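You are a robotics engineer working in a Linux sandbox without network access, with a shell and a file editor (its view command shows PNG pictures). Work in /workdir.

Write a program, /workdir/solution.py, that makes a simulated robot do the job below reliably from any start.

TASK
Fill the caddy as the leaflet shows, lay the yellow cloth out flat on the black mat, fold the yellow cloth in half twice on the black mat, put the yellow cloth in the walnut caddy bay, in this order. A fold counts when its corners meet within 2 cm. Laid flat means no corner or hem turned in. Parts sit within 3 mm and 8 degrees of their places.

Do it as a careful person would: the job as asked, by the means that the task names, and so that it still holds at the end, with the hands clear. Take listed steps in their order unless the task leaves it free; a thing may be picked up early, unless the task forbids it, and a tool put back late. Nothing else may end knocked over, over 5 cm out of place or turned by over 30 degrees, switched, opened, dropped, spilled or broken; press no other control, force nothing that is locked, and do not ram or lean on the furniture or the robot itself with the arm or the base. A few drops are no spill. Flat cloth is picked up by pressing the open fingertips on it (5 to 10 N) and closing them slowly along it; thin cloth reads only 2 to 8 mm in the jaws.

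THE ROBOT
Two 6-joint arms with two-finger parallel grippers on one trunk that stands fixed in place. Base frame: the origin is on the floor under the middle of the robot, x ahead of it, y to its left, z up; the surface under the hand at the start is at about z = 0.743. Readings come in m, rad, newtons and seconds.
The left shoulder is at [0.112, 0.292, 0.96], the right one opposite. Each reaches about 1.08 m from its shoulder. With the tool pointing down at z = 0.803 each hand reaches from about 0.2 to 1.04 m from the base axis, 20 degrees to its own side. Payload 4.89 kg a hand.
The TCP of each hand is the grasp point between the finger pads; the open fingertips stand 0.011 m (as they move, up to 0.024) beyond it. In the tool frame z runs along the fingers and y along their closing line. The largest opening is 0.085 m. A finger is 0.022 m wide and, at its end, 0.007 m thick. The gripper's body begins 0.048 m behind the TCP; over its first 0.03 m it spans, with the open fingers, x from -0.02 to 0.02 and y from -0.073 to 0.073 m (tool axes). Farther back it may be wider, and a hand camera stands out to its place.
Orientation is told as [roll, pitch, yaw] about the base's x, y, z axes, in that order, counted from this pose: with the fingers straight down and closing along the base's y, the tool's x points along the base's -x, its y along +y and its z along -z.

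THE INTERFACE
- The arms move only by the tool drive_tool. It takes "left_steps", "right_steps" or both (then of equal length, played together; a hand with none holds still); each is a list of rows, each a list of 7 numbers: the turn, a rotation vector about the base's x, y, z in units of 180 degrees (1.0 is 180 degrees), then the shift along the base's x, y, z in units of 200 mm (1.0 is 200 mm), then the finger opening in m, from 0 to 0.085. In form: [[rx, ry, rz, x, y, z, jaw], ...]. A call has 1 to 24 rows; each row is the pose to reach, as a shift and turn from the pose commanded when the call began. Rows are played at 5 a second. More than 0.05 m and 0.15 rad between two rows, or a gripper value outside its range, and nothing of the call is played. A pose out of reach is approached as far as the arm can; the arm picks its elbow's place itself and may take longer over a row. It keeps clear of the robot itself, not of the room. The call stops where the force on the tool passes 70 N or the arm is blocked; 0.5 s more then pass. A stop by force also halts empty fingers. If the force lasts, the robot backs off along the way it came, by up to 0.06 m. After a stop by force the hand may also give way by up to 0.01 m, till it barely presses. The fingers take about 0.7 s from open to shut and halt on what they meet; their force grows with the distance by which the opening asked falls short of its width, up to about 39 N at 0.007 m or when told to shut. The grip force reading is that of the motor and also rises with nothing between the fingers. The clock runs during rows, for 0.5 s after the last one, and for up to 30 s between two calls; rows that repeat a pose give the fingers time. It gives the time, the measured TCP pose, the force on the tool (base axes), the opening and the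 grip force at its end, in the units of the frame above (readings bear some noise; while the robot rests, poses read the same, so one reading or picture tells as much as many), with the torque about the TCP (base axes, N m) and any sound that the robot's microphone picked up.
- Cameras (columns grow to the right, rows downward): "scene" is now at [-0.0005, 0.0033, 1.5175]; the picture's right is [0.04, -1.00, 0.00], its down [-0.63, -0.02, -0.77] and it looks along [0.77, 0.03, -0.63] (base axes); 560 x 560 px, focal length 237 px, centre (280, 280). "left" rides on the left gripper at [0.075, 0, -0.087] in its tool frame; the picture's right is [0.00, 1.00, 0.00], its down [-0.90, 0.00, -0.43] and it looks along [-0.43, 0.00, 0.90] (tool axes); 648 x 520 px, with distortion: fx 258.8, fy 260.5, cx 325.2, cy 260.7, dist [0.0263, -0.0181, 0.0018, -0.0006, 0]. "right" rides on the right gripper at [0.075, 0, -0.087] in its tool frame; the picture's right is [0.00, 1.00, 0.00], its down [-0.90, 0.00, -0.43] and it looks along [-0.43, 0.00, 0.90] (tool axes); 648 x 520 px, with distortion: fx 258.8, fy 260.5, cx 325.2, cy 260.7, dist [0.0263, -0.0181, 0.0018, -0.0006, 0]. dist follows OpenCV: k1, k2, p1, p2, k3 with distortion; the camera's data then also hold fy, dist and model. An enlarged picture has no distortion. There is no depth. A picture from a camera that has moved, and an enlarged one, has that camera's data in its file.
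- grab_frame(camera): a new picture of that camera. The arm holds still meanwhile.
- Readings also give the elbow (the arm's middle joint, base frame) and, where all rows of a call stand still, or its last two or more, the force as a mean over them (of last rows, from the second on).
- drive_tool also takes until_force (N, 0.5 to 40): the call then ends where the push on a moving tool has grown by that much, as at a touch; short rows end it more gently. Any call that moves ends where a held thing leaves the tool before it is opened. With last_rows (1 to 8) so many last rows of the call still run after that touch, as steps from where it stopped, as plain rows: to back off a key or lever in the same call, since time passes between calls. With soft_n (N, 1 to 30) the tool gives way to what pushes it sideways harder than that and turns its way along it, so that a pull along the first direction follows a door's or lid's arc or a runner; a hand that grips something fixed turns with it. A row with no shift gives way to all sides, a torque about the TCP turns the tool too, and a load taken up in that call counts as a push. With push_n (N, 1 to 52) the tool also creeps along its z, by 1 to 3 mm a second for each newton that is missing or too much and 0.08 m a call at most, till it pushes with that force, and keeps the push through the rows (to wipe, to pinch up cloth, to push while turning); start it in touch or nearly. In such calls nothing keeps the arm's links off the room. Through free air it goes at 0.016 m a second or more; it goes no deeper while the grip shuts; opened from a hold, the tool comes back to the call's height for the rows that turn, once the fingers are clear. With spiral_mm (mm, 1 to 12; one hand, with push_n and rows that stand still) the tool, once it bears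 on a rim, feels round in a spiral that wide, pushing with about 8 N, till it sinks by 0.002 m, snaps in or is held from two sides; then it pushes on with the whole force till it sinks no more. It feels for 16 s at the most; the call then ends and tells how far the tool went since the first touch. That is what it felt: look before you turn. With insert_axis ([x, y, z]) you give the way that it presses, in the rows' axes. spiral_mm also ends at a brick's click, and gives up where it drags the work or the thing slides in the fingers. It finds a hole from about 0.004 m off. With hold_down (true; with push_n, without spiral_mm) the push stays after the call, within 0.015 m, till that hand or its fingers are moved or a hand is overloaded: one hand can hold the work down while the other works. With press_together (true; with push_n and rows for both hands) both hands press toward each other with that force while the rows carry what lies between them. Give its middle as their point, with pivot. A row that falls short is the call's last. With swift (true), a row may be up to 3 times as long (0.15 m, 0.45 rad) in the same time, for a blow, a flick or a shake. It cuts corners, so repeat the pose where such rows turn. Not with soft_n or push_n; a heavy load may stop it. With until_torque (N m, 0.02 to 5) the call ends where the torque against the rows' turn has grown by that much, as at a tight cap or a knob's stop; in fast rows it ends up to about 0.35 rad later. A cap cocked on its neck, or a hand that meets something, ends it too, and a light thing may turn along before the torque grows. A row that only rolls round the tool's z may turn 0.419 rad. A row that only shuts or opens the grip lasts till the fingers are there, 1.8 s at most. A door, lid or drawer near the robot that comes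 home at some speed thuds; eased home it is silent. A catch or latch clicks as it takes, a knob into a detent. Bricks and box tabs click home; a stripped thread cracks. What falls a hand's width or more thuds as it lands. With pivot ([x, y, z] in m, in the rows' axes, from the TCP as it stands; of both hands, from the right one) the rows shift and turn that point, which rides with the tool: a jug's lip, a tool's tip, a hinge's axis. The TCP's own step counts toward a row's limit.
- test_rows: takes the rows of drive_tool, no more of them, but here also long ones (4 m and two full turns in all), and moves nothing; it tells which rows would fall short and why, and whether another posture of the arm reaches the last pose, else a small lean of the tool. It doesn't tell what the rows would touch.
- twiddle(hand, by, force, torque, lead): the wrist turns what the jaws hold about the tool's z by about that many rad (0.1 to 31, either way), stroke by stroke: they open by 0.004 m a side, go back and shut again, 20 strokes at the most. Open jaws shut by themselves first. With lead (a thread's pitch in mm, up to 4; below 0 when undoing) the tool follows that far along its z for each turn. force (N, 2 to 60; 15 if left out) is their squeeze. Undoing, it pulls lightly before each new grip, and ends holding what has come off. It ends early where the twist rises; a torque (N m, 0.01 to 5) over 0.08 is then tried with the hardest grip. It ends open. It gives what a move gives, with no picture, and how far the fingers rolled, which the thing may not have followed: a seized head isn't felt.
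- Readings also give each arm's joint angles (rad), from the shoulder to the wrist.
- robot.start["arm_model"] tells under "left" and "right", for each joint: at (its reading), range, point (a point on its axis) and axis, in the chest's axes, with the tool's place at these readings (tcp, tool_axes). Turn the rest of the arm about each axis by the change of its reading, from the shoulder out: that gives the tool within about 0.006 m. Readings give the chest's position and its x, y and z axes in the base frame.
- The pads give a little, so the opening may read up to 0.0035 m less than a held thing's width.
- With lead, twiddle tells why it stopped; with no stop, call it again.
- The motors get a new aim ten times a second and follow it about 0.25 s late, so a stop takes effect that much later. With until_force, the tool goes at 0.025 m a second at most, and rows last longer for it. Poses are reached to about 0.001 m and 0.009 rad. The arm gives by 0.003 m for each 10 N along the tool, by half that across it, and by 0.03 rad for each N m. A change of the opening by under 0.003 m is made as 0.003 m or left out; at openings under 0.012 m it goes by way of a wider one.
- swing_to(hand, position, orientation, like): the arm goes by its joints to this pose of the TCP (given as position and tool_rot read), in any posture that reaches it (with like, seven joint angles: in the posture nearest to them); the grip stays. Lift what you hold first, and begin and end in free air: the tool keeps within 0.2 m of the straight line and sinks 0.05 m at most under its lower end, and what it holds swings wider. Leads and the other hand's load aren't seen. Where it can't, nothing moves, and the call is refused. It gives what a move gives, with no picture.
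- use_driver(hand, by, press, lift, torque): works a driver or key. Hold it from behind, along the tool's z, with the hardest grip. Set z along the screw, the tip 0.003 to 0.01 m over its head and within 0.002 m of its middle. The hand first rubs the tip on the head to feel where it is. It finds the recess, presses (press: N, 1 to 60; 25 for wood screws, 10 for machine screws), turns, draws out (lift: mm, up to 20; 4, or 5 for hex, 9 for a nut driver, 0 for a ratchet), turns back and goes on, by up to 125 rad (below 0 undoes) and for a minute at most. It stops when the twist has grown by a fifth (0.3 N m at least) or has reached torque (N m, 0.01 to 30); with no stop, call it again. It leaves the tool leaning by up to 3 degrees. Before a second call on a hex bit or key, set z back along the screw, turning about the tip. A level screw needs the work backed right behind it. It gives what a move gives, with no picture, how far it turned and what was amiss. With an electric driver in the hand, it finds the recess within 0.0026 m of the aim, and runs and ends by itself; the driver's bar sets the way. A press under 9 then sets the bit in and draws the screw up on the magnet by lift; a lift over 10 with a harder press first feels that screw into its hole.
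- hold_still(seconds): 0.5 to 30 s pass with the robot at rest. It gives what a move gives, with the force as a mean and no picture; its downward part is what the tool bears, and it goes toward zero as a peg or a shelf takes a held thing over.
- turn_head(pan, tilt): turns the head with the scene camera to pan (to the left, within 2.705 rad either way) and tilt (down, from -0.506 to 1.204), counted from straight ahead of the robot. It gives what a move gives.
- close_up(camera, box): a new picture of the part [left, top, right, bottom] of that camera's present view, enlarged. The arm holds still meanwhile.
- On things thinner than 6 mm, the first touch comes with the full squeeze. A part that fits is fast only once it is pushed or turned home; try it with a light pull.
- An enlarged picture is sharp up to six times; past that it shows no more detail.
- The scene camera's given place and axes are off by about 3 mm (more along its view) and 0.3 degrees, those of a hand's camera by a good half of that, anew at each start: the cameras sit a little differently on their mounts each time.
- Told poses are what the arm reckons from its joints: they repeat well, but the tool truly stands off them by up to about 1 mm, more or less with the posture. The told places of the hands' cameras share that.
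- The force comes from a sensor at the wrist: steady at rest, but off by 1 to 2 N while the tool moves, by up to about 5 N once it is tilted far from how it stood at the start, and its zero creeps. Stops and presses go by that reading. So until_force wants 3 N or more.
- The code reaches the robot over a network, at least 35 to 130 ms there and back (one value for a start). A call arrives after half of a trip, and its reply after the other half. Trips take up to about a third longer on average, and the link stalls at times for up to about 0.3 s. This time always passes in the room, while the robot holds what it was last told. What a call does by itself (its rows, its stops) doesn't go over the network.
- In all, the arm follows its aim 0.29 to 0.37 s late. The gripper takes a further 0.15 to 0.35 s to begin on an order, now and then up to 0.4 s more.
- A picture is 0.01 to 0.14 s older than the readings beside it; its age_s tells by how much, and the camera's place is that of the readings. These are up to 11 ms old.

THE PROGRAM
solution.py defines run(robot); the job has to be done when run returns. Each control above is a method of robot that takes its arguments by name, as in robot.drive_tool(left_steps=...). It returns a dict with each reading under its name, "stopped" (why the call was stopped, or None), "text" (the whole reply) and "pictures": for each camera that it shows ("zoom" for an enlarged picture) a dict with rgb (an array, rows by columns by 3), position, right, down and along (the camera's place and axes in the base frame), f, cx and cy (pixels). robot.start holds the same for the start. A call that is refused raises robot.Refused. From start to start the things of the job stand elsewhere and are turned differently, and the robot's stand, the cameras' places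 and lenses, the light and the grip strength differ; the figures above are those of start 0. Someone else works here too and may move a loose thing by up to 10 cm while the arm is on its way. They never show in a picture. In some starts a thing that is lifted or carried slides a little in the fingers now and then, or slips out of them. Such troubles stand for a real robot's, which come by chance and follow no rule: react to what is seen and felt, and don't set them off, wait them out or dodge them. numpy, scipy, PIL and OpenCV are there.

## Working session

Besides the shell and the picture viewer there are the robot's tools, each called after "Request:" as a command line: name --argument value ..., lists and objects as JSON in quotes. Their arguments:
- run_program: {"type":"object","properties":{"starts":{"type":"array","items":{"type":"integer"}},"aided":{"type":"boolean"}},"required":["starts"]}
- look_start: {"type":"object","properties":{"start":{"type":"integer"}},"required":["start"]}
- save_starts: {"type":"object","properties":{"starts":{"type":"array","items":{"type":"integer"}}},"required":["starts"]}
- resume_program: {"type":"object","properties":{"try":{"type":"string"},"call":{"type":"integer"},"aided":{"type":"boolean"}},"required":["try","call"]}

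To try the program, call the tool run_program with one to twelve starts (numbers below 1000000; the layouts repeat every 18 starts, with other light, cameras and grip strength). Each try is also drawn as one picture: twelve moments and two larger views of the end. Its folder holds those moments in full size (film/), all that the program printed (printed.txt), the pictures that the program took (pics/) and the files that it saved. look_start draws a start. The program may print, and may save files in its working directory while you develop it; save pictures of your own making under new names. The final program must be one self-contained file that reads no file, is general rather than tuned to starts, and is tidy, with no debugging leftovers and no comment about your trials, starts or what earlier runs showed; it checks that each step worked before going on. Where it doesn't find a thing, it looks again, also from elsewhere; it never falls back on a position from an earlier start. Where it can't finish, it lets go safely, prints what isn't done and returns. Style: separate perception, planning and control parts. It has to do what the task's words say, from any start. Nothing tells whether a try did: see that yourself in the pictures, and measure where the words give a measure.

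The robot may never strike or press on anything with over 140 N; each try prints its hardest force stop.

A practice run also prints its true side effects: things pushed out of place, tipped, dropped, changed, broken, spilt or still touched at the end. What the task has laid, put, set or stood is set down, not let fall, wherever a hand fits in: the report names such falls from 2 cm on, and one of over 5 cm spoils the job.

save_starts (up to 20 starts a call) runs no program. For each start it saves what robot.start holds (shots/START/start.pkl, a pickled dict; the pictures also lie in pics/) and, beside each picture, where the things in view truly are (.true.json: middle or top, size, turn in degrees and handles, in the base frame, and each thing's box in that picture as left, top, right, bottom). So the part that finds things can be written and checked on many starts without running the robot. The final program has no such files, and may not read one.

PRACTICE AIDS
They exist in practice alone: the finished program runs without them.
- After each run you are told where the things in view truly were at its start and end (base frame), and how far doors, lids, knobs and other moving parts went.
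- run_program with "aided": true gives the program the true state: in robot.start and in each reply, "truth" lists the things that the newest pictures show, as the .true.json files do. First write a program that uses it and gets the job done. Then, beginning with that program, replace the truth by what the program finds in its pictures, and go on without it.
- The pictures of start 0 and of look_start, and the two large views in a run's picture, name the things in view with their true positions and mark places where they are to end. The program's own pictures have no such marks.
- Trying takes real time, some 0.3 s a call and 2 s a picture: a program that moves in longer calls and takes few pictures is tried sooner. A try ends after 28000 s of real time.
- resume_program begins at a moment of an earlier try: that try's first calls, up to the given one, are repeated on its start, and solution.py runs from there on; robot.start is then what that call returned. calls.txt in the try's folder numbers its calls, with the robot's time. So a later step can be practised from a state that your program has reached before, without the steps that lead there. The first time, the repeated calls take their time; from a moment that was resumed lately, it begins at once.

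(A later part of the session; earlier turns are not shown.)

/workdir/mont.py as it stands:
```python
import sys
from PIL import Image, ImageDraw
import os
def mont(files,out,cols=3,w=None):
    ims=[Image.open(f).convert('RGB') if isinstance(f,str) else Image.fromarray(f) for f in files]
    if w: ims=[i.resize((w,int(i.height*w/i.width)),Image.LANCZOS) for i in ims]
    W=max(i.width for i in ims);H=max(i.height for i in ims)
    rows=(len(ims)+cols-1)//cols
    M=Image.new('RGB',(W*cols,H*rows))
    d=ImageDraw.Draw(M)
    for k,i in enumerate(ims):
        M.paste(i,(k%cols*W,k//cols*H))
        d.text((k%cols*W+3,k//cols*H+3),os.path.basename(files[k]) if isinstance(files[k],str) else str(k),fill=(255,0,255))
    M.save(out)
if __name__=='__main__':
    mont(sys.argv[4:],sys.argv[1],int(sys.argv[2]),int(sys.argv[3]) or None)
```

```bash
cd /workdir; cat dev.py cl3.py solution.py; cat lg.sh vn.sh
```

```text
"""dev harness: loads src/*.py into one namespace and wraps the robot with logging"""
import glob, time, pickle, os, sys, json
import numpy as np
from PIL import Image
for _f in sorted(glob.glob('/workdir/src/*.py')):
    exec(compile(open(_f).read(), _f, 'exec'), globals())
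np.set_printoptions(precision=4, suppress=True, linewidth=200)
_LOG=None
def log(*a):
    global _LOG
    if _LOG is None: _LOG=open('log.txt','a')
    print(*a,file=_LOG,flush=True)
class Spy:
    def __init__(s,robot,start=None):
        s.r=robot; s.Refused=robot.Refused; s.start=robot.start; s.truth=robot.start.get('truth'); s.n=0; s.things={}
        s.note(robot.start)
        if 'arm_model' not in s.start or len(s.start['pictures'])<3:
            st=dict(robot.hold_still(seconds=0.5)); st['arm_model']=pickle.load(open('/workdir/shots/0/start.pkl','rb'))['arm_model']
            st['pictures']={}
            for c in ('scene','left','right'):
                r=robot.grab_frame(camera=c); st['pictures'][c]=r['pictures'][c]; s.note(r)
            s.start=st
    def note(s,r):
        if r.get('truth'):
            s.truth=r['truth']
            for t in s.truth: s.things[t['name']]=t
    def __getattr__(s,name):
        def f(**kw):
            t=time.time(); r=getattr(s.r,name)(**kw); s.n+=1; s.note(r)
            m=f"#{s.n} {name} real {time.time()-t:.1f} t={r.get('time')}"
            m+=' '+str({k:v for k,v in kw.items() if 'steps' not in k})
            for h in ('left','right'):
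                if h+'_steps' in kw or (name=='hold_still'):
                    m+=f" | {h} n={len(kw.get(h+'_steps',[]))} {r[h+'_position']} {r[h+'_tool_rot']} w={r[h+'_width']} g={r[h+'_grasp_force']} F={r[h+'_wrist_force']}"
            if r.get('stopped'): m+=' STOP '+r['stopped'][:90]
            extra=[k for k in r if k not in KNOWN and not k.startswith(('left','right','chest')) and 'times;' not in k]
            if extra and name!='test_rows': m+=' EXTRA '+str({k:r[k] for k in extra})
            log(m); return r
        return f
KNOWN={'stopped','text','time','head pan, tilt','truth','pictures','taken'}
_N=[0]
def save(img,tag=''):
    img=np.ascontiguousarray(img).copy()
    if tag: cv2.putText(img,tag,(5,img.shape[0]-8),0,0.6,(0,255,255),1)
    Image.fromarray(img).save(f'v{_N[0]:03d}.png'); _N[0]+=1
def load_view(png):
    d=json.load(open(png[:-4]+'.json')); d['rgb']=np.array(Image.open(png).convert('RGB')); return View(d,os.path.basename(png)[4:-4])
def log_sightings(s,b): pickle.dump((s,b),open('sight.pkl','wb'))
def draw_pieces(v,pose,pieces,img=None,col=(255,0,0)):
    img=v.rgb.copy() if img is None else img
    for p in pieces:
        h=cv2.convexHull(np.clip(v.project(pose.to_base(p)),-4000,4000).astype(np.float32)); cv2.polylines(img,[np.round(h*8).astype(np.int32)],True,col,1,cv2.LINE_AA,3)
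    return img
NAMES={'table oil bottle':OIL,'wood soap bottle':SOAP,'touch up pen':PEN,'cork block':CORK,'wax tin':TIN,'wax applicator':APPLICATOR,'filler stick':STICK,'pen holder':HOLDER}
BENCH=[None]; LOOK=[True]; SPY=[None]; _K=[0]
def nearest_true(kind,p):
    c=[t for t in (SPY[0].truth or []) if NAMES.get(t['name']) is kind]
    return min(c,key=lambda t:dist(t['centre'],p)) if c else None
def vs_truth(th):
    t=nearest_true(th.kind,th.middle)
    if t is None: return 'no truth'
    return f"true-est {((t['centre']-th.middle)*1000).round(1)} tilt {t.get('tilt')} yaw {t.get('yaw')} (est {np.degrees(bearing(th.pose.axes[:,0])):.0f})"
def note(tag,**k):
    aided=SPY[0] is not None and SPY[0].truth is not None
    cl=SPY[0].things.get('yellow cloth') if aided else None
    if 'relief' in k:
        r=k.pop('relief'); C=k.pop('corners',()); P=k.pop('pinches',())
        pickle.dump((r.views,r.grid.low+r.grid.step*r.grid.shape[0]/2,r.grid.step*r.grid.shape[0]/2,BENCH[0],cl),open(f'n{_K[0]:03d}_{tag}.pkl','wb'))
        a,b=relief_image(r,C,cl,P,f"{_K[0]} {tag} {r.area/0.09:.2f} {cl and cl['lies_open']}")
        Image.fromarray(a).save(f'v{_N[0]:03d}.png'); Image.fromarray(b).save(f'h{_N[0]:03d}.png'); _N[0]+=1
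        log('>>',_K[0],tag,round(r.area/0.09,2),[round(c.flaw,1) for c in C],k,cl and cl['own_corners']); _K[0]+=1
    elif 'look' in k:
        rig=k.pop('look'); c=(rig.pose(LEFT).p+rig.pose(RIGHT).p)/2-0.15*UP
        if LOOK[0]: save(cv2.resize(rig.zoom('scene',c+0.22*np.array([[0,1,1],[0,-1,-1]])).rgb,(420,420),interpolation=cv2.INTER_AREA),f"{tag} {k.get('span',0):.3f}")
        log('>>',tag,k)
    elif 'views' in k:
        pickle.dump((k,SPY[0].truth),open(f'n{_K[0]:03d}_{tag}.pkl','wb'))
        v=k['views'][min(3,len(k['views'])-1)]; o=v.rgb.copy()
        for f in k.get('found',[]):
            draw_pieces(v,f.pose,pieces_of(f.kind),o); log('>>',_K[0],tag,f.kind.name,'up' if f.upright else 'LYING',f.middle,round(f.gain),round(f.quality,2),round(f.share,2),vs_truth(f) if aided else '')
        for q in v.project(k['leftover']) if 'leftover' in k else []: cv2.circle(o,tuple(int(x) for x in np.clip(q,-9,999)),0,(255,0,255),-1)
        Image.fromarray(o).save(f'n{_K[0]:03d}_{tag}.jpg'); _K[0]+=1
    elif 'rig' in k:
        rig=k.pop('rig'); part=k.pop('part'); h=k['hand']
        th=Thing(part.kind,rig.pose(h)@k.pop('held')) if 'held' in k else part
        if aided and tag!='picked':
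            v=rig.zoom(h,th.points(),30); pickle.dump((v,th,rig.pose(h),rig.width(h),SPY[0].truth),open(f'n{_K[0]:03d}_{tag}.pkl','wb'))
            Image.fromarray(draw_pieces(v,th.pose,pieces_of(th.kind))).save(f'n{_K[0]:03d}_{tag}.jpg'); _K[0]+=1
        g=k.pop('goal',None)
        log('>>',_K[0]-1,tag,part.kind.name,k,'w',rig.width(h),vs_truth(th) if aided and tag!='picked' else '', ('goal '+vs_truth(Thing(part.kind,g))) if g and aided else '')
    else: log('>>',tag,k)
def begin(robot):
    SPY[0]=Spy(robot); return Rig(SPY[0])
def relief_image(r,corners=(),truth=None,pinches=(),tag='',px=420):
    g=r.grid; P=g.points(0.0); P[...,2]=r.ground+r.height
    o=sample(r.views[0].rgb,r.views[0].project(P)).copy()
    hc=cv2.applyColorMap(np.clip(r.height/0.03*255,0,255).astype(np.uint8),cv2.COLORMAP_TURBO)[...,::-1]*r.mask[...,None]
    hc[r.doubtful]//=2; hc[~r.seen]=(60,60,60)
    out=[]
    for im in (o,hc):
        k=px/im.shape[0]; im=cv2.resize(np.ascontiguousarray(im[::-1,::-1]),(px,px),interpolation=cv2.INTER_LINEAR)
        q=lambda xy:tuple(int(round(v)) for v in (np.array(g.shape[::-1])-0.5-g.to_pixels(xy))*k)
        if im is not None and len(out)==0:
            for c in corners:
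                for e in c.edges: cv2.line(im,q(c.tip),q(c.tip+e*0.025),(0,255,0),1)
                cv2.putText(im,f'{c.flaw:.1f}',q(c.tip-c.inward*0.022+(-0.005,0.014)),0,0.42,(255,255,255),1)
            for p in pinches: cv2.line(im,q(p.spot-p.closing*p.jaw/2),q(p.spot+p.closing*p.jaw/2),(0,0,255),2)
            cv2.putText(im,tag,(4,px-6),0,0.5,(0,255,255),1)
        if truth is not None:
            for n,c in enumerate(truth['own_corners']): cv2.circle(im,q(c[:2]),2,(255,0,0),-1)
        out.append(im)
    return out

def cloth_world(rig):
    """quick start for cloth trials: calibrate, no parts; keeps the calibration for resumes"""
    key='/workdir/pics/cal_%s.pkl'%os.path.basename(os.getcwd()).split('start')[1]
    if rig.reading['time']>5 and os.path.exists(key): b,rig.errors,rig.gains=pickle.load(open(key,'rb'))
    else:
        b=set_up(rig); pickle.dump((b,rig.errors,rig.gains),open(key,'wb'))
    for h in HANDS:
        if rig.reading[h+'_grasp_force']>10: rig.jaw[h]=0
    BENCH[0]=b; return World(b)
from dev import *
import dev
class X:
    def __init__(s,robot):
        s.g=begin(robot); s.w=cloth_world(s.g); s.mat=s.w.bench.mat; s.m=s.mat.p[:2]; s.obs=s.w.obstacles()
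    def cl(s): return SPY[0].things['yellow cloth']
    def C(s): return np.array(s.cl()['own_corners'])[:,:2]
    def corner(s,sx,sy):
        C=s.C(); return C[np.argmax((C-C.mean(0))@[sx,sy])]
    def look(s,tag='',h=RIGHT,spot=None,half=0.22):
        g=s.g; step_aside(g,*(o for o in HANDS if o!=h)); r=scan(g,s.w,h,s.m if spot is None else spot,half)
        note(tag,relief=r); s.r=r; return r
    def tip(s,h,spot,d,z=MAT_Z,jaw=0.0):
        arm=s.g.arm[h]; best=[]
        for yaw in (bearing(d)+np.pi/2,bearing(d)-np.pi/2):
            p=fingertip_pose(arm,np.asarray(spot[:2]),z,yaw,jaw)
            if p is not None: best.append((strain(arm,p)+0.3*abs(wrap(yaw-OUTWARD[h]*-np.pi/2)),p))
        return min(best,key=lambda t:t[0])[1]
    def stroke(s,T,N=5,out=0.02,speed=0.03):
        """T: {hand:(spot,dir,length)}; lands from outside"""
        g=s.g; P={h:s.tip(h,sp,unit(d)) for h,(sp,d,L) in T.items()}; D={h:at_height(unit(d),0) for h,(sp,d,L) in T.items()}
        step_aside(g,*(h for h in HANDS if h not in T))
        r=g.move({h:[risen(g,h,0.87),p.shifted(D[h]*out).raised(0.09),p.shifted(D[h]*out).raised(0.012),p.raised(0.006)] for h,p in P.items()},jaw=0.0)
        if r: log('>> stop',r); return
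        n=max(2,int(np.ceil(max(L for _,_,L in T.values())/speed/0.2)))
        a={h:g.aim[h] for h in T}
        r=g.play({h:[(a[h],0)]*5+[(a[h].shifted(D[h]*T[h][2]*(k+1)/n),0) for k in range(n)]+[(a[h].shifted(D[h]*T[h][2]),0)] for h in T},push_n=N)
        log('>> stroke',r,[(h,g.force(h),((g.pose(h).p-P[h].p)*1000).round(1)) for h in T])
        g.move({h:risen(g,h,0.86) for h in T})
    def pull(s,h,edge,d,L,hold,N=10,bite=0.008,narrow=False,out=0.02,speed=0.03):
        g=s.g; o=LEFT if h==RIGHT else RIGHT; d=unit(d); D=at_height(d,0)
        half=0.011 if narrow else 0.007
        p=s.tip(h,np.asarray(edge)+d*(half-bite),across(d) if narrow else d); q=s.tip(o,hold,(1,0)) if hold is not None else None
        W={h:[risen(g,h,0.87),p.shifted(D*out).raised(0.09),p.shifted(D*out).raised(0.008),p.raised(0.005)]}
        if q is None: step_aside(g,o)
        else: W[o]=[risen(g,o,0.87),q.raised(0.09),q.raised(0.012),q.raised(0.005)]
        r=g.move(W,jaw=0.0)
        if r: log('>> stop',r); return
        n=max(2,int(np.ceil(L/speed/0.2))); a=dict(g.aim)
        R={h:[(a[h],0)]*5+[(a[h].shifted(D*L*(k+1)/n),0) for k in range(n)]}
        if q is not None: R[o]=[(a[o],0)]*(5+n)
        r=g.play(R,push_n=N)
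        log('>> pull',r,[(k,g.force(k)) for k in R],((g.pose(h).p-p.p)*1000).round(1))
        g.move({k:risen(g,k,0.86) for k in R})
    def shot(s,tag,c=None,r=0.2):
        g=s.g; c=at_height(s.m,MAT_Z+0.08) if c is None else c
        save(cv2.resize(g.zoom('scene',c+r*np.array([[0,1,1],[0,-1,-1]])).rgb,(420,420),interpolation=cv2.INTER_AREA),tag); log('>>',tag,s.cl()['own_corners'],s.cl()['top_z'],[g.width(h) for h in HANDS])
    def grab(s,T,jaw=0.045,N=7,top=0.004):
        """T {hand: pose}"""
        g=s.g
        J=jaw if isinstance(jaw,dict) else {h:jaw for h in T}; g.jaw.update(J)
        r=g.move({h:[risen(g,h,0.88),p.raised(0.1),p.shifted(-p.axes[:,2]*(top+0.006))] for h,p in T.items()})
        if r: log('>> stop',r); raise SystemExit
        g.play({h:[(g.aim[h],w) for w in (*[J[h]]*5,*np.linspace(J[h],0,7)[1:],0,0)] for h in T},push_n=N)
        log('>> grab',[(h,g.width(h),((g.pose(h).p-T[h].p)*1000).round(1)) for h in T])
    def P(s,h,xy,z,yaw,lean=(0,0)): return over_fingertips(s.g.arm[h],at_height(xy,MAT_Z+z),yaw,np.array(lean,float))
    def fold1(s,off=0.0,jaw={LEFT:0.052,RIGHT:0.052},inset=0.014):
        x=s; g=s.g; m=s.m
        S={h:(x.corner(1,OUTWARD[h])+x.corner(-1,OUTWARD[h]))/2+(off,-OUTWARD[h]*inset) for h in HANDS}
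        Y={h:-OUTWARD[h]*np.pi/2+bearing(S[LEFT]-S[RIGHT])-np.pi/2 for h in HANDS}
        x.grab({h:fingertip_pose(g.arm[h],S[h],MAT_Z,Y[h],jaw[h]) for h in HANDS},jaw)
        def go(pts,**k): return g.move({h:[x.P(h,(m[0]+dx,S[h][1]),z,-OUTWARD[h]*np.pi/2,(l,0)) for dx,z,l in pts] for h in HANDS},**k)
        x0=S[LEFT][0]-m[0]
        go([(x0,0.06,0),(x0,0.17,0)],speed=0.1,settle=2); x.shot('hang')
        go([(0.12,0.17,0)],speed=0.1,settle=2)
        go([(0.085,0.14,0.1),(0.0,0.08,0.4),(-0.075,0.028,0.7),(-0.11,0.014,0.8)],speed=0.1,settle=1)
        g.set_jaws(HANDS,0.02,3)
        g.move({h:[g.aim[h].shifted(np.array([-0.04,0,0.008])),g.aim[h].shifted(np.array([-0.06,0,0.08]))] for h in HANDS},speed=0.1)
        return x.look('fold1')
    def drag(s,T,N=5):
        """T {hand:(spot,shift)}"""
        g=s.g; P={h:s.tip(h,sp,(1,0)) for h,(sp,d) in T.items()}; D={h:at_height(d,0) for h,(sp,d) in T.items()}
        g.move({h:[risen(g,h,0.87),p.raised(0.09),p.raised(0.008)] for h,p in P.items()},jaw=0.0)
        a=dict(g.aim)
        g.play({h:[(a[h],0)]*5+[(a[h].shifted(D[h]*(k+1)/6),0) for k in range(6)]+[(a[h].shifted(D[h]),0)] for h in T},push_n=N)
        g.move({k:risen(g,k,0.86) for k in T})
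    def lpose(s,spot,yaw,lean,jaw,z=MAT_Z):
        ax=tool_axes(yaw,lean); l=np.linalg.norm(lean)
        return Pose(at_height(spot,z+0.011*np.sin(l))-ax[:,2]*fingertip_reach(jaw),ax)
    def hand_shot(s,h,drop=0.08,r=0.08):
        g=s.g; save(cv2.resize(g.zoom(h,g.pose(h).p-drop*UP+r*np.array([[0,1,1],[0,-1,-1]])).rgb,(420,340)))
    def lay2(s,span,x1=0.11):
        g=s.g; m=s.m; c0=(fingertips(g.aim[LEFT])+fingertips(g.aim[RIGHT]))[:2]/2; c1=m+(x1,0)
        def pair(c,line,z,l,mut=0.2):
            e=heading(line); return {h:s.P(h,c+e*OUTWARD[h]*span/2,z,line-np.pi if h==LEFT else line,np.array([l,0])-e*OUTWARD[h]*mut) for h in HANDS}
        l0=bearing(fingertips(g.aim[LEFT])-fingertips(g.aim[RIGHT]))%(2*np.pi)
        path=[pair(c0+(c1-c0)*t,l0+(np.pi/2-l0)*t,0.175,0) for t in np.linspace(0.2,1,5)]
        log('>> swing',follow(g,path,speed=0.1,spin=0.4,settle=2)); s.shot('swung')
        log('>> lay',follow(g,[pair(m+(x1+dx,0),np.pi/2,z,l) for dx,z,l in [(-0.035,0.14,0.1),(-0.12,0.08,0.4),(-0.195,0.03,0.7),(-0.23,0.018,0.8)]],speed=0.1,settle=1)); s.shot('down')
        g.set_jaws(HANDS,0.022,3)
        g.move({h:[g.aim[h].shifted(np.array([-0.04,0,0.008])),g.aim[h].shifted(np.array([-0.06,OUTWARD[h]*0.02,0.08]))] for h in HANDS},speed=0.1)
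        return s.look('fold2')
import sys,os
sys.path.insert(0,'/workdir')
from cl3 import *
def run(robot):
    x=X(robot); g=x.g; m=x.m
    x.shot('start'); C=x.C()
    mid=(C[0]+C[1])/2; e=unit(C[0]-C[1]); n=-across(e); far,near=0.003,-0.142
    yaw=bearing(n); jaw=0.052; a=mid+n*(near+0.012)
    g.move({RIGHT:[risen(g,RIGHT,0.9),x.lpose(mid+n*0.0,yaw+np.pi,-n*0.35,0.085).raised(0.08)]},jaw=0.085)
    x.grab({LEFT:x.lpose(a,yaw,n*0.0,jaw)},jaw,top=0.01)
    def see(tag):
        save(cv2.resize(g.zoom(RIGHT,corners_of(mid-n*0.02,(0.1,0.24),MAT_Z+0.02)).rgb,(420,340)),tag); log('>>',tag,x.cl()['own_corners'])
    see('pinched')
    for z,l in ((0.02,0.2),(0.035,0.4),(0.06,0.5),(0.09,0.5)):
        g.move({LEFT:x.P(LEFT,a,z,yaw,n*l)},speed=0.06,spin=0.4,settle=1); see(f'{z} {l}')
#!/bin/bash
# lg.sh rundir : compact event log
grep -E '>>|STOP' runs/$1/log.txt | sed -E "s/np.float64\(([-0-9.e]{1,6})[-0-9e]*\)/\1/g; s/'//g; s/true-est/d/g; s/hand: //; s/name: //; s/^>> //; s/ real [0-9.]+//; s/ +/ /g" | cut -c1-${2:-170}
#!/bin/bash
# vn.sh cols width [runprefix] : v*.png of all starts of the newest (or given) run
p=${3:-$(ls -d /workdir/runs/*/ | tail -1 | sed 's/.*runs\/\([0-9]*\)_.*/\1/')}
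python3 /workdir/mont.py /workdir/pics/m.png $1 $2 $(for d in $(ls -dv /workdir/runs/${p}_*/); do ls $d/${4:-v*}.png; done)
```

```bash
cd /workdir; cat src/a_geometry.py src/b1_kit.py
```

```text
import copy
import functools
import itertools
from dataclasses import dataclass, field, replace

import cv2
import numpy as np
from scipy import ndimage, optimize, spatial
from scipy.spatial.transform import Rotation

# =============================================================================
# Geometry: frames, cameras and the arms' reach
# =============================================================================

LEFT, RIGHT = "left", "right"
HANDS = (LEFT, RIGHT)
OUTWARD = {LEFT: 1.0, RIGHT: -1.0}
UP = np.array([0.0, 0.0, 1.0])
FINGERS_DOWN = np.diag([-1.0, 1.0, -1.0])
MAX_JAW = 0.085


def unit(v):
    v = np.asarray(v, float)
    return v / max(np.linalg.norm(v), 1e-12)


def dist(a, b):
    return float(np.linalg.norm(np.asarray(a, float) - np.asarray(b, float)))


def heading(angle):
    return np.array([np.cos(angle), np.sin(angle)])


def bearing(v):
    return float(np.arctan2(v[1], v[0]))


def across(v):
    """The plane vector v turned left by a right angle."""
    return np.array([-v[1], v[0]])


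def wrap(angle, period=2 * np.pi):
    return (angle + period / 2) % period - period / 2


def at_height(xy, z):
    return np.array([xy[0], xy[1], z], float)


def turn(rotvec):
    return cv2.Rodrigues(np.array(rotvec, float))[0]


def turn_z(angle):
    c, s = np.cos(angle), np.sin(angle)
    return np.array([[c, -s, 0.0], [s, c, 0.0], [0.0, 0.0, 1.0]])


def turn_between(a, b):
    """The shortest rotation that takes direction a to direction b."""
    axis = np.cross(a, b)
    return turn(unit(axis) * np.arctan2(np.linalg.norm(axis), np.dot(a, b)))


def tool_axes(yaw=0.0, lean=(0.0, 0.0)):
    """Tool axes: fingers down and turned by yaw, then pointed toward the plane vector lean by its length (rad)."""
    return turn([lean[1], -lean[0], 0.0]) @ turn_z(yaw) @ FINGERS_DOWN


def yaw_and_lean(axes):
    lean = unit(axes[:2, 2]) * np.arctan2(np.hypot(*axes[:2, 2]), -axes[2, 2])
    upright = turn([-lean[1], lean[0], 0.0]) @ axes @ FINGERS_DOWN
    return bearing(upright[:, 0]), lean


@dataclass
class Pose:
    """A place and three axes (columns) in the base frame."""
    p: np.ndarray
    axes: np.ndarray

    def __matmul__(self, other):
        return Pose(self.p + self.axes @ other.p, self.axes @ other.axes)

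    def inverse(self):
        return Pose(-self.axes.T @ self.p, self.axes.T)

    def shifted(self, shift):
        return Pose(self.p + shift, self.axes)

    def raised(self, height):
        return self.shifted(height * UP)

    def at_z(self, z):
        return Pose(at_height(self.p, z), self.axes)

    def to_base(self, points):
        return np.asarray(points) @ self.axes.T + self.p

    def to_local(self, points):
        return (np.asarray(points) - self.p) @ self.axes


def fingertip_reach(jaw):
    """How far the fingertips stand beyond the TCP at this opening."""
    return 0.024 - 0.057 + np.sqrt(0.057 ** 2 - (jaw / 2 - 0.006) ** 2)


class View:
    """A picture together with its camera."""

    def __init__(self, picture, camera):
        self.camera = camera
        self.gain = np.ones(3)
        self.hidden = None
        self.rgb = np.ascontiguousarray(picture["rgb"])
        axes = np.column_stack([picture[name] for name in ("right", "down", "along")])
        u, _, vt = np.linalg.svd(axes)
        self.pose = Pose(np.array(picture["position"], float), u @ vt)
        self.focal = np.array([picture["f"], picture.get("fy", picture["f"])], float)
        self.centre = np.array([picture["cx"], picture["cy"]], float) - 0.5
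        self.lens = np.array(picture.get("dist", np.zeros(5)), float)
        self.size = np.array(self.rgb.shape[1::-1])

    def _distort(self, xy):
        if not self.lens.any():
            return xy
        k1, k2, p1, p2, k3 = self.lens
        x, y = xy[..., 0], xy[..., 1]
        r2 = x * x + y * y
        capped = np.minimum(r2, 3.2)
        radial = 1 + capped * (k1 + capped * (k2 + capped * k3))
        return np.stack([x * radial + 2 * p1 * x * y + p2 * (capped + 2 * x * x),
                         y * radial + p1 * (capped + 2 * y * y) + 2 * p2 * x * y], -1)

    def project(self, points):
        local = self.pose.to_local(points)
        return self._distort(local[..., :2] / np.maximum(local[..., 2:], 1e-3)) * self.focal + self.centre

    def rays(self, pixels):
        target = (np.asarray(pixels, float) - self.centre) / self.focal
        xy = target
        for _ in range(6 if self.lens.any() else 0):
            xy = xy + target - self._distort(xy)
        return np.concatenate([xy, np.ones_like(xy[..., :1])], -1) @ self.pose.axes.T

    def on_plane(self, pixels, z):
        rays = self.rays(pixels)
        return self.pose.p + rays * (z - self.pose.p[2]) / np.minimum(rays[..., 2:], -1e-6)

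    def corrected(self, errors):
        """The same picture, with its camera moved by the mounting error given for it."""
        view = copy.copy(self)
        if self.camera in errors:
            view.pose = self.pose @ errors[self.camera]
        return view

    def hiding(self, mask):
        """The same view, with these pixels hidden too."""
        view = copy.copy(self)
        view.hidden = mask if self.hidden is None else self.hidden | mask
        return view

    def shades(self):
        return np.log(self.rgb.astype(np.float32) + 25)

    def shows(self, pixels, margin=0):
        """Which pixels lie inside the picture and are not hidden."""
        inside = np.all((pixels >= margin) & (pixels <= self.size - 1 - margin), -1)
        return inside if self.hidden is None else inside & (sample(self.hidden, pixels) == 0)


def sample(image, pixels):
    """Bilinear samples of an image at (column, row) places; zero outside it."""
    pixels = np.asarray(pixels, np.float32)
    flat = pixels.reshape(-1, 2)
    padded = np.concatenate([flat, np.zeros((1024 - len(flat) % 1024, 2), np.float32)]).reshape(-1, 1024, 2)
    values = cv2.remap(image, padded, None, cv2.INTER_LINEAR)
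    return values.reshape(-1, *image.shape[2:])[:len(flat)].reshape(*pixels.shape[:-1], *image.shape[2:])


class Grid:
    """A level map of the table: rows run along x, columns along y."""

    def __init__(self, low, high, step):
        self.low, self.step = np.array(low[:2], float), step
        self.shape = tuple(int(n) for n in np.ceil((np.array(high[:2]) - self.low) / step))

    @classmethod
    def around(cls, centre, half, step):
        return cls(np.asarray(centre[:2]) - half, np.asarray(centre[:2]) + half, step)

    def points(self, z):
        rows, columns = np.indices(self.shape)
        return np.stack([self.low[0] + rows * self.step, self.low[1] + columns * self.step, np.full(self.shape, z)], -1)

    def to_xy(self, pixels):
        return np.asarray(pixels, float)[..., ::-1] * self.step + self.low

    def to_pixels(self, xy):
        return ((np.asarray(xy, float)[..., :2] - self.low) / self.step)[..., ::-1]

    def rectify(self, view, image, z):
        return sample(image, view.project(self.points(z)))


class ArmModel:
    """Closed-form reach of one arm, with the lengths taken from the robot's own arm model."""

    def __init__(self, model, chest):
        points = np.array(model["point"]) + chest
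        tcp = np.array(model["tcp"]) + chest
        normal = unit(model["axis"][1])

        def in_plane(v):
            return float(np.linalg.norm(v - normal * (v @ normal)))

        self.base = points[0]
        self.upper, self.fore = in_plane(points[3] - points[1]), in_plane(points[4] - points[3])
        self.offset = float((tcp - self.base) @ normal)
        tool_z = np.array(model["tool_axes"])[2]
        self.hand = float((tcp - points[5]) @ tool_z)
        self.wrist = in_plane(tcp - self.hand * tool_z - points[5])
        self.roll_limit = model["range"][6][1] - 0.05

    def azimuth(self, point):
        reach = point[:2] - self.base[:2]
        return bearing(reach) - np.arcsin(np.clip(self.offset / np.linalg.norm(reach), -1, 1))

    def posture(self, pose):
        """The reach to spare (negative where the pose can't be taken) and the wrist's two joint centres."""
        centre = pose.p - self.hand * pose.axes[:, 2]
        azimuth = self.azimuth(centre)
        radial, normal = at_height(heading(azimuth), 0), at_height(heading(azimuth + np.pi / 2), 0)
        link = np.cross(pose.axes[:, 2], normal)
        if np.linalg.norm(link) < 0.3:
            return -1.0, centre, centre
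        link = unit(link)
        first = centre - self.wrist * link
        span = np.hypot((first - self.base) @ radial, first[2] - self.base[2])
        roll = np.arccos(np.clip(-pose.axes[:, 0] @ link, -1, 1))
        spare = min(self.upper + self.fore - 0.003 - span, span - 0.16)
        return (spare if roll < self.roll_limit else -1.0), centre, first - self.offset * normal

    def capsules(self, pose, jaw):
        """The forearm, the wrist and the hand as rows of two end points and a radius."""
        _, centre, first = self.posture(pose)
        normal = at_height(heading(self.azimuth(centre) + np.pi / 2), 0) * np.sign(self.offset)
        second = first + abs(self.offset) * normal
        span = max(dist(first, self.base), 1e-3)
        along = (span ** 2 + self.upper ** 2 - self.fore ** 2) / (2 * span)
        line = unit(first - self.base)
        elbow = self.base + line * along + unit(UP - line * line[2]) * np.sqrt(max(self.upper ** 2 - along ** 2, 0.0))
        link = unit(centre - second)
        arm = [(elbow, elbow + 0.15 * normal, 0.062), (elbow, first, 0.043), (first - 0.015 * normal, second, 0.044),
               (second - 0.015 * link, centre, 0.044)]
        tip, half = fingertip_reach(jaw), jaw / 2 + 0.004
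        hand = [((0, 0, -self.hand - 0.02), (0, 0, -0.1), 0.044), ((0.083, 0, -0.1), (0.04, 0, -0.13), 0.031),
                ((-0.045, 0, -0.1), (-0.045, 0, -0.145), 0.02), ((0, -0.04 - half / 3, -0.07), (0, 0.04 + half / 3, -0.07), 0.025),
                ((0, half, tip - 0.008), (0, half + 0.008, -0.06), 0.014), ((0, -half, tip - 0.008), (0, -half - 0.008, -0.06), 0.014)]
        return np.array([[*a, *b, r] for a, b, r in arm] + [[*pose.to_base(a), *pose.to_base(b), r] for a, b, r in hand])

    def spare(self, pose):
        return self.posture(pose)[0]

    def reaches(self, *poses):
        return all(self.spare(pose) > 0 for pose in poses)

    def leaning(self, point, yaw, lean=(0.0, 0.0), spare=0.01):
        """The pose at this point, leaning away from the shoulder no more than the reach asks."""
        outward = heading(self.azimuth(point))
        poses = [Pose(np.array(point, float), tool_axes(yaw, lean + outward * extra)) for extra in np.arange(0, 1.45, 0.05)]
        return next((pose for pose in poses if self.spare(pose) > spare), max(poses, key=self.spare))

    def angles(self, pose):
        """Yaw and lean of a pose, with the yaw counted the way round that the wrist can go."""
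        yaw, lean = yaw_and_lean(pose.axes)
        ahead = self.azimuth(pose.p)
        return np.array([ahead + wrap(yaw - ahead), *lean])

    def between(self, start, goal, count):
        """So many even steps from one pose to another."""
        first, last = self.angles(start), self.angles(goal)
        shares = np.arange(1, count + 1) / count
        return [Pose(start.p + share * (goal.p - start.p), tool_axes(yaw, lean))
                for share, (yaw, *lean) in zip(shares, first + shares[:, None] * (last - first))]


def capsule_gap(first, second):
    """The least gap between two sets of capsules."""
    a, b = first[:, None, 0:3], second[None, :, 0:3]
    u, v = first[:, None, 3:6] - a, second[None, :, 3:6] - b
    uu, uv, vv, uw, vw = (np.sum(p * q, -1) for p, q in ((u, u), (u, v), (v, v), (u, a - b), (v, a - b)))
    s = np.clip((uv * vw - vv * uw) / np.maximum(uu * vv - uv ** 2, 1e-12), 0, 1)
    t = np.clip((uv * s + vw) / np.maximum(vv, 1e-12), 0, 1)
    s = np.clip((uv * t - uw) / np.maximum(uu, 1e-12), 0, 1)
    gaps = np.linalg.norm(a + s[..., None] * u - b - t[..., None] * v, axis=-1)
    return float(np.min(gaps - first[:, None, 6] - second[None, :, 6]))


def slab(x, stations):
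    """Corners of a convex piece that spans +-x, from (z, y from, y to) stations."""
    return np.array([[sx * x, y, z] for z, *ys in stations for y in ys for sx in (-1, 1)])


def finger_pieces(jaw):
    """The fingers, their links and the palm as convex pieces in the tool frame."""
    tip, half = fingertip_reach(jaw), jaw / 2
    finger = [slab(0.011, [(tip, half, half + 0.007), (tip - 0.02, half, half + 0.009)]),
              slab(0.011, [(tip - 0.02, half, half + 0.009), (tip - 0.038, half, half + 0.014)]),
              slab(0.0195, [(tip - 0.039, half + 0.002, half + 0.015), (tip - 0.055, half - 0.004, half + 0.031),
                            (-0.078, 0.006, 0.060 + 0.3 * half), (-0.095, 0.006, 0.045)])]
    palm = [slab(0.02, [(-0.048, -0.02, 0.02), (-0.09, -0.045, 0.045)])]
    return finger + [piece * (1, -1, 1) for piece in finger] + palm


def hand_pieces(jaw):
    """The whole hand with its camera as convex pieces in the tool frame."""
    ring = np.array([[*heading(a) * 0.043, z] for a in np.arange(8) * np.pi / 4 for z in (-0.072, -0.2)])
    camera = slab(0.021, [(-0.08, -0.018, 0.018), (-0.125, -0.018, 0.018)]) + (0.083, 0, 0)
    plug = slab(0.012, [(-0.095, -0.018, 0.018), (-0.15, -0.018, 0.018)]) - (0.05, 0, 0)
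    return finger_pieces(jaw) + [ring, camera, plug]


# =============================================================================
# What the things of the job look like, and where the leaflet puts the parts
# =============================================================================

TABLE_Z = 0.740
MAT_Z = 0.743
MAT_SIDE = 0.37
CADDY_Z = 0.774
CADDY_SIZE = (0.324, 0.220)
HOLE_DEPTH = 0.016
BAY_Z = 0.746
BAY_CENTRE = (-0.056, 0.0)
BAY_SIZE = (0.196, 0.204)
LEAFLET_SIZE = (0.193, 0.42, 0.265)
PEN_SOCKET = (0.066, 0.0, 0.008)
CLOTH_SIDE = 0.30

# Colours are mixtures of (share, mean, spread) in redness, blueness and log brightness against the table nearby.
MAT_DARKER = 0.5
GROUND = {
    "table": [(0.75, (0.0, 0.0, 0.0), (0.025, 0.02, 0.12)), (0.25, (0.05, -0.02, -0.25), (0.08, 0.04, 0.4))],
    "mat": [(0.8, (0.0, 0.0, -0.5), (0.016, 0.016, 0.11)), (0.2, (0.0, 0.0, -0.9), (0.03, 0.03, 0.45))],
}
PAINTS = {
    "amber": [(0.7, (0.45, -0.82, -0.44), (0.06, 0.2, 0.35)), (0.3, (0.22, -0.36, -0.4), (0.1, 0.13, 0.4))],
    "beech": [(1.0, (0.19, -0.32, 0.17), (0.04, 0.05, 0.25))],
    "black": [(0.8, (-0.03, 0.0, -0.8), (0.04, 0.04, 0.4)), (0.2, (-0.02, 0.01, 0.3), (0.04, 0.04, 0.45))],
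    "blue": [(1.0, (-0.31, 0.44, -0.33), (0.11, 0.14, 0.35))],
    "cork": [(1.0, (0.25, -0.43, -0.07), (0.04, 0.06, 0.32))],
    "felt": [(1.0, (-0.05, -0.06, -0.4), (0.06, 0.05, 0.25))],
    "green": [(1.0, (-0.47, -0.28, 0.08), (0.11, 0.07, 0.28))],
    "lid": [(0.4, (-0.08, -0.24, 0.05), (0.09, 0.11, 0.25)), (0.4, (-0.37, -0.22, -0.25), (0.08, 0.05, 0.22)),
            (0.2, (-0.05, -0.01, 0.62), (0.05, 0.06, 0.3))],
    "mint": [(1.0, (-0.13, -0.12, 0.12), (0.04, 0.04, 0.3))],
    "olive": [(0.7, (-0.1, -0.45, -0.45), (0.06, 0.07, 0.27)), (0.3, (-0.16, -0.24, -0.43), (0.06, 0.08, 0.25))],
    "pine": [(1.0, (0.09, -0.26, 0.43), (0.04, 0.04, 0.25))],
    "umber": [(0.6, (0.15, -0.18, -1.1), (0.06, 0.05, 0.35)), (0.4, (0.03, -0.07, -0.5), (0.07, 0.04, 0.4))],
    "white": [(0.55, (-0.03, -0.06, 0.3), (0.04, 0.04, 0.3)), (0.45, (0.04, -0.15, 0.25), (0.04, 0.04, 0.3))],
    "cloth": [(0.7, (0.19, -0.95, 0.4), (0.04, 0.07, 0.25)), (0.3, (0.18, -0.78, 0.0), (0.06, 0.17, 0.55))],
    "walnut": [(1.0, (0.2, -0.22, -0.25), (0.035, 0.04, 0.3))],
}


@dataclass(frozen=True)
class Kind:
    """A kind of thing that stands on the origin of its frame.

    profile: from the foot up, (height, size of the section there, paint of the band below), in mm; a round section
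    has one size and a square one two. hold: the height at which it is gripped, and bite: how far the fingertips
    reach beyond that point.
    """
    name: str
    profile: tuple
    top: str
    hold: float = 0.0
    bite: float = 0.0

    @property
    def height(self):
        return self.profile[-1][0] / 1000

    @property
    def is_round(self):
        return len(self.profile[0][1]) == 1

    def size_at(self, height):
        heights, sizes = [row[0] for row in self.profile], np.array([row[1] for row in self.profile])
        return np.array([np.interp(height * 1000, heights, column) for column in sizes.T]) / 1000


OIL = Kind("oil bottle", ((0, (34,), "amber"), (23.5, (34,), "amber"), (56, (34,), "white"), (62, (34,), "amber"),
                          (73, (18.5,), "amber"), (88, (18.5,), "black")), "black", 0.045, 0.015)
SOAP = Kind("soap bottle", ((0, (28,), "white"), (23, (28,), "white"), (48, (28,), "mint"), (54, (28,), "white"),
                            (66, (18,), "white"), (80, (18.4,), "green")), "green", 0.038, 0.015)
PEN = Kind("pen", ((0, (13,), "white"), (58, (13,), "white"), (58.1, (14,), "blue"), (88, (14,), "blue")), "blue", 0.070, 0.014)
CORK = Kind("cork block", ((0, (22, 50), "cork"), (46, (22, 50), "cork")), "cork", 0.033, 0.013)
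TIN = Kind("wax tin", ((0, (44.5,), "olive"), (26, (44.5,), "olive"), (26.1, (45.6,), "olive"), (36, (45.6,), "olive")),
           "lid", 0.029, 0.010)
APPLICATOR = Kind("applicator", ((0, (35,), "felt"), (14, (35,), "felt"), (21, (35,), "beech"), (28, (20,), "beech"),
                                 (41, (25.4,), "beech"), (50, (21,), "beech")), "beech", 0.040, 0.012)
STICK = Kind("filler stick", ((0, (13, 13), "umber"), (52, (13, 13), "umber")), "umber", 0.038, 0.014)
HOLDER = Kind("pen holder", ((0, (170, 44), "pine"), (24, (170, 44), "pine")), "pine")


@dataclass(frozen=True)
class Hole:
    """A hole in the caddy's own frame (x toward its back), and the kind of part that belongs in it."""
    kind: Kind
    centre: tuple
    size: tuple


HOLES = (  # in the order of the leaflet's steps
    Hole(OIL, (0.1281, 0.0764), (0.035,)),
    Hole(SOAP, (0.1300, 0.0202), (0.029,)),
    Hole(CORK, (0.1340, -0.0763), (0.023, 0.051)),
    Hole(PEN, (0.1340, -0.0280), (0.014,)),
    Hole(APPLICATOR, (0.0779, 0.0202), (0.036,)),
    Hole(TIN, (0.0779, 0.0775), (0.0455,)),
    Hole(STICK, (0.0739, -0.0241), (0.014, 0.014)),
    Hole(STICK, (0.0739, -0.0571), (0.014, 0.014)),
    Hole(STICK, (0.0739, -0.0901), (0.014, 0.014)),
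)
```

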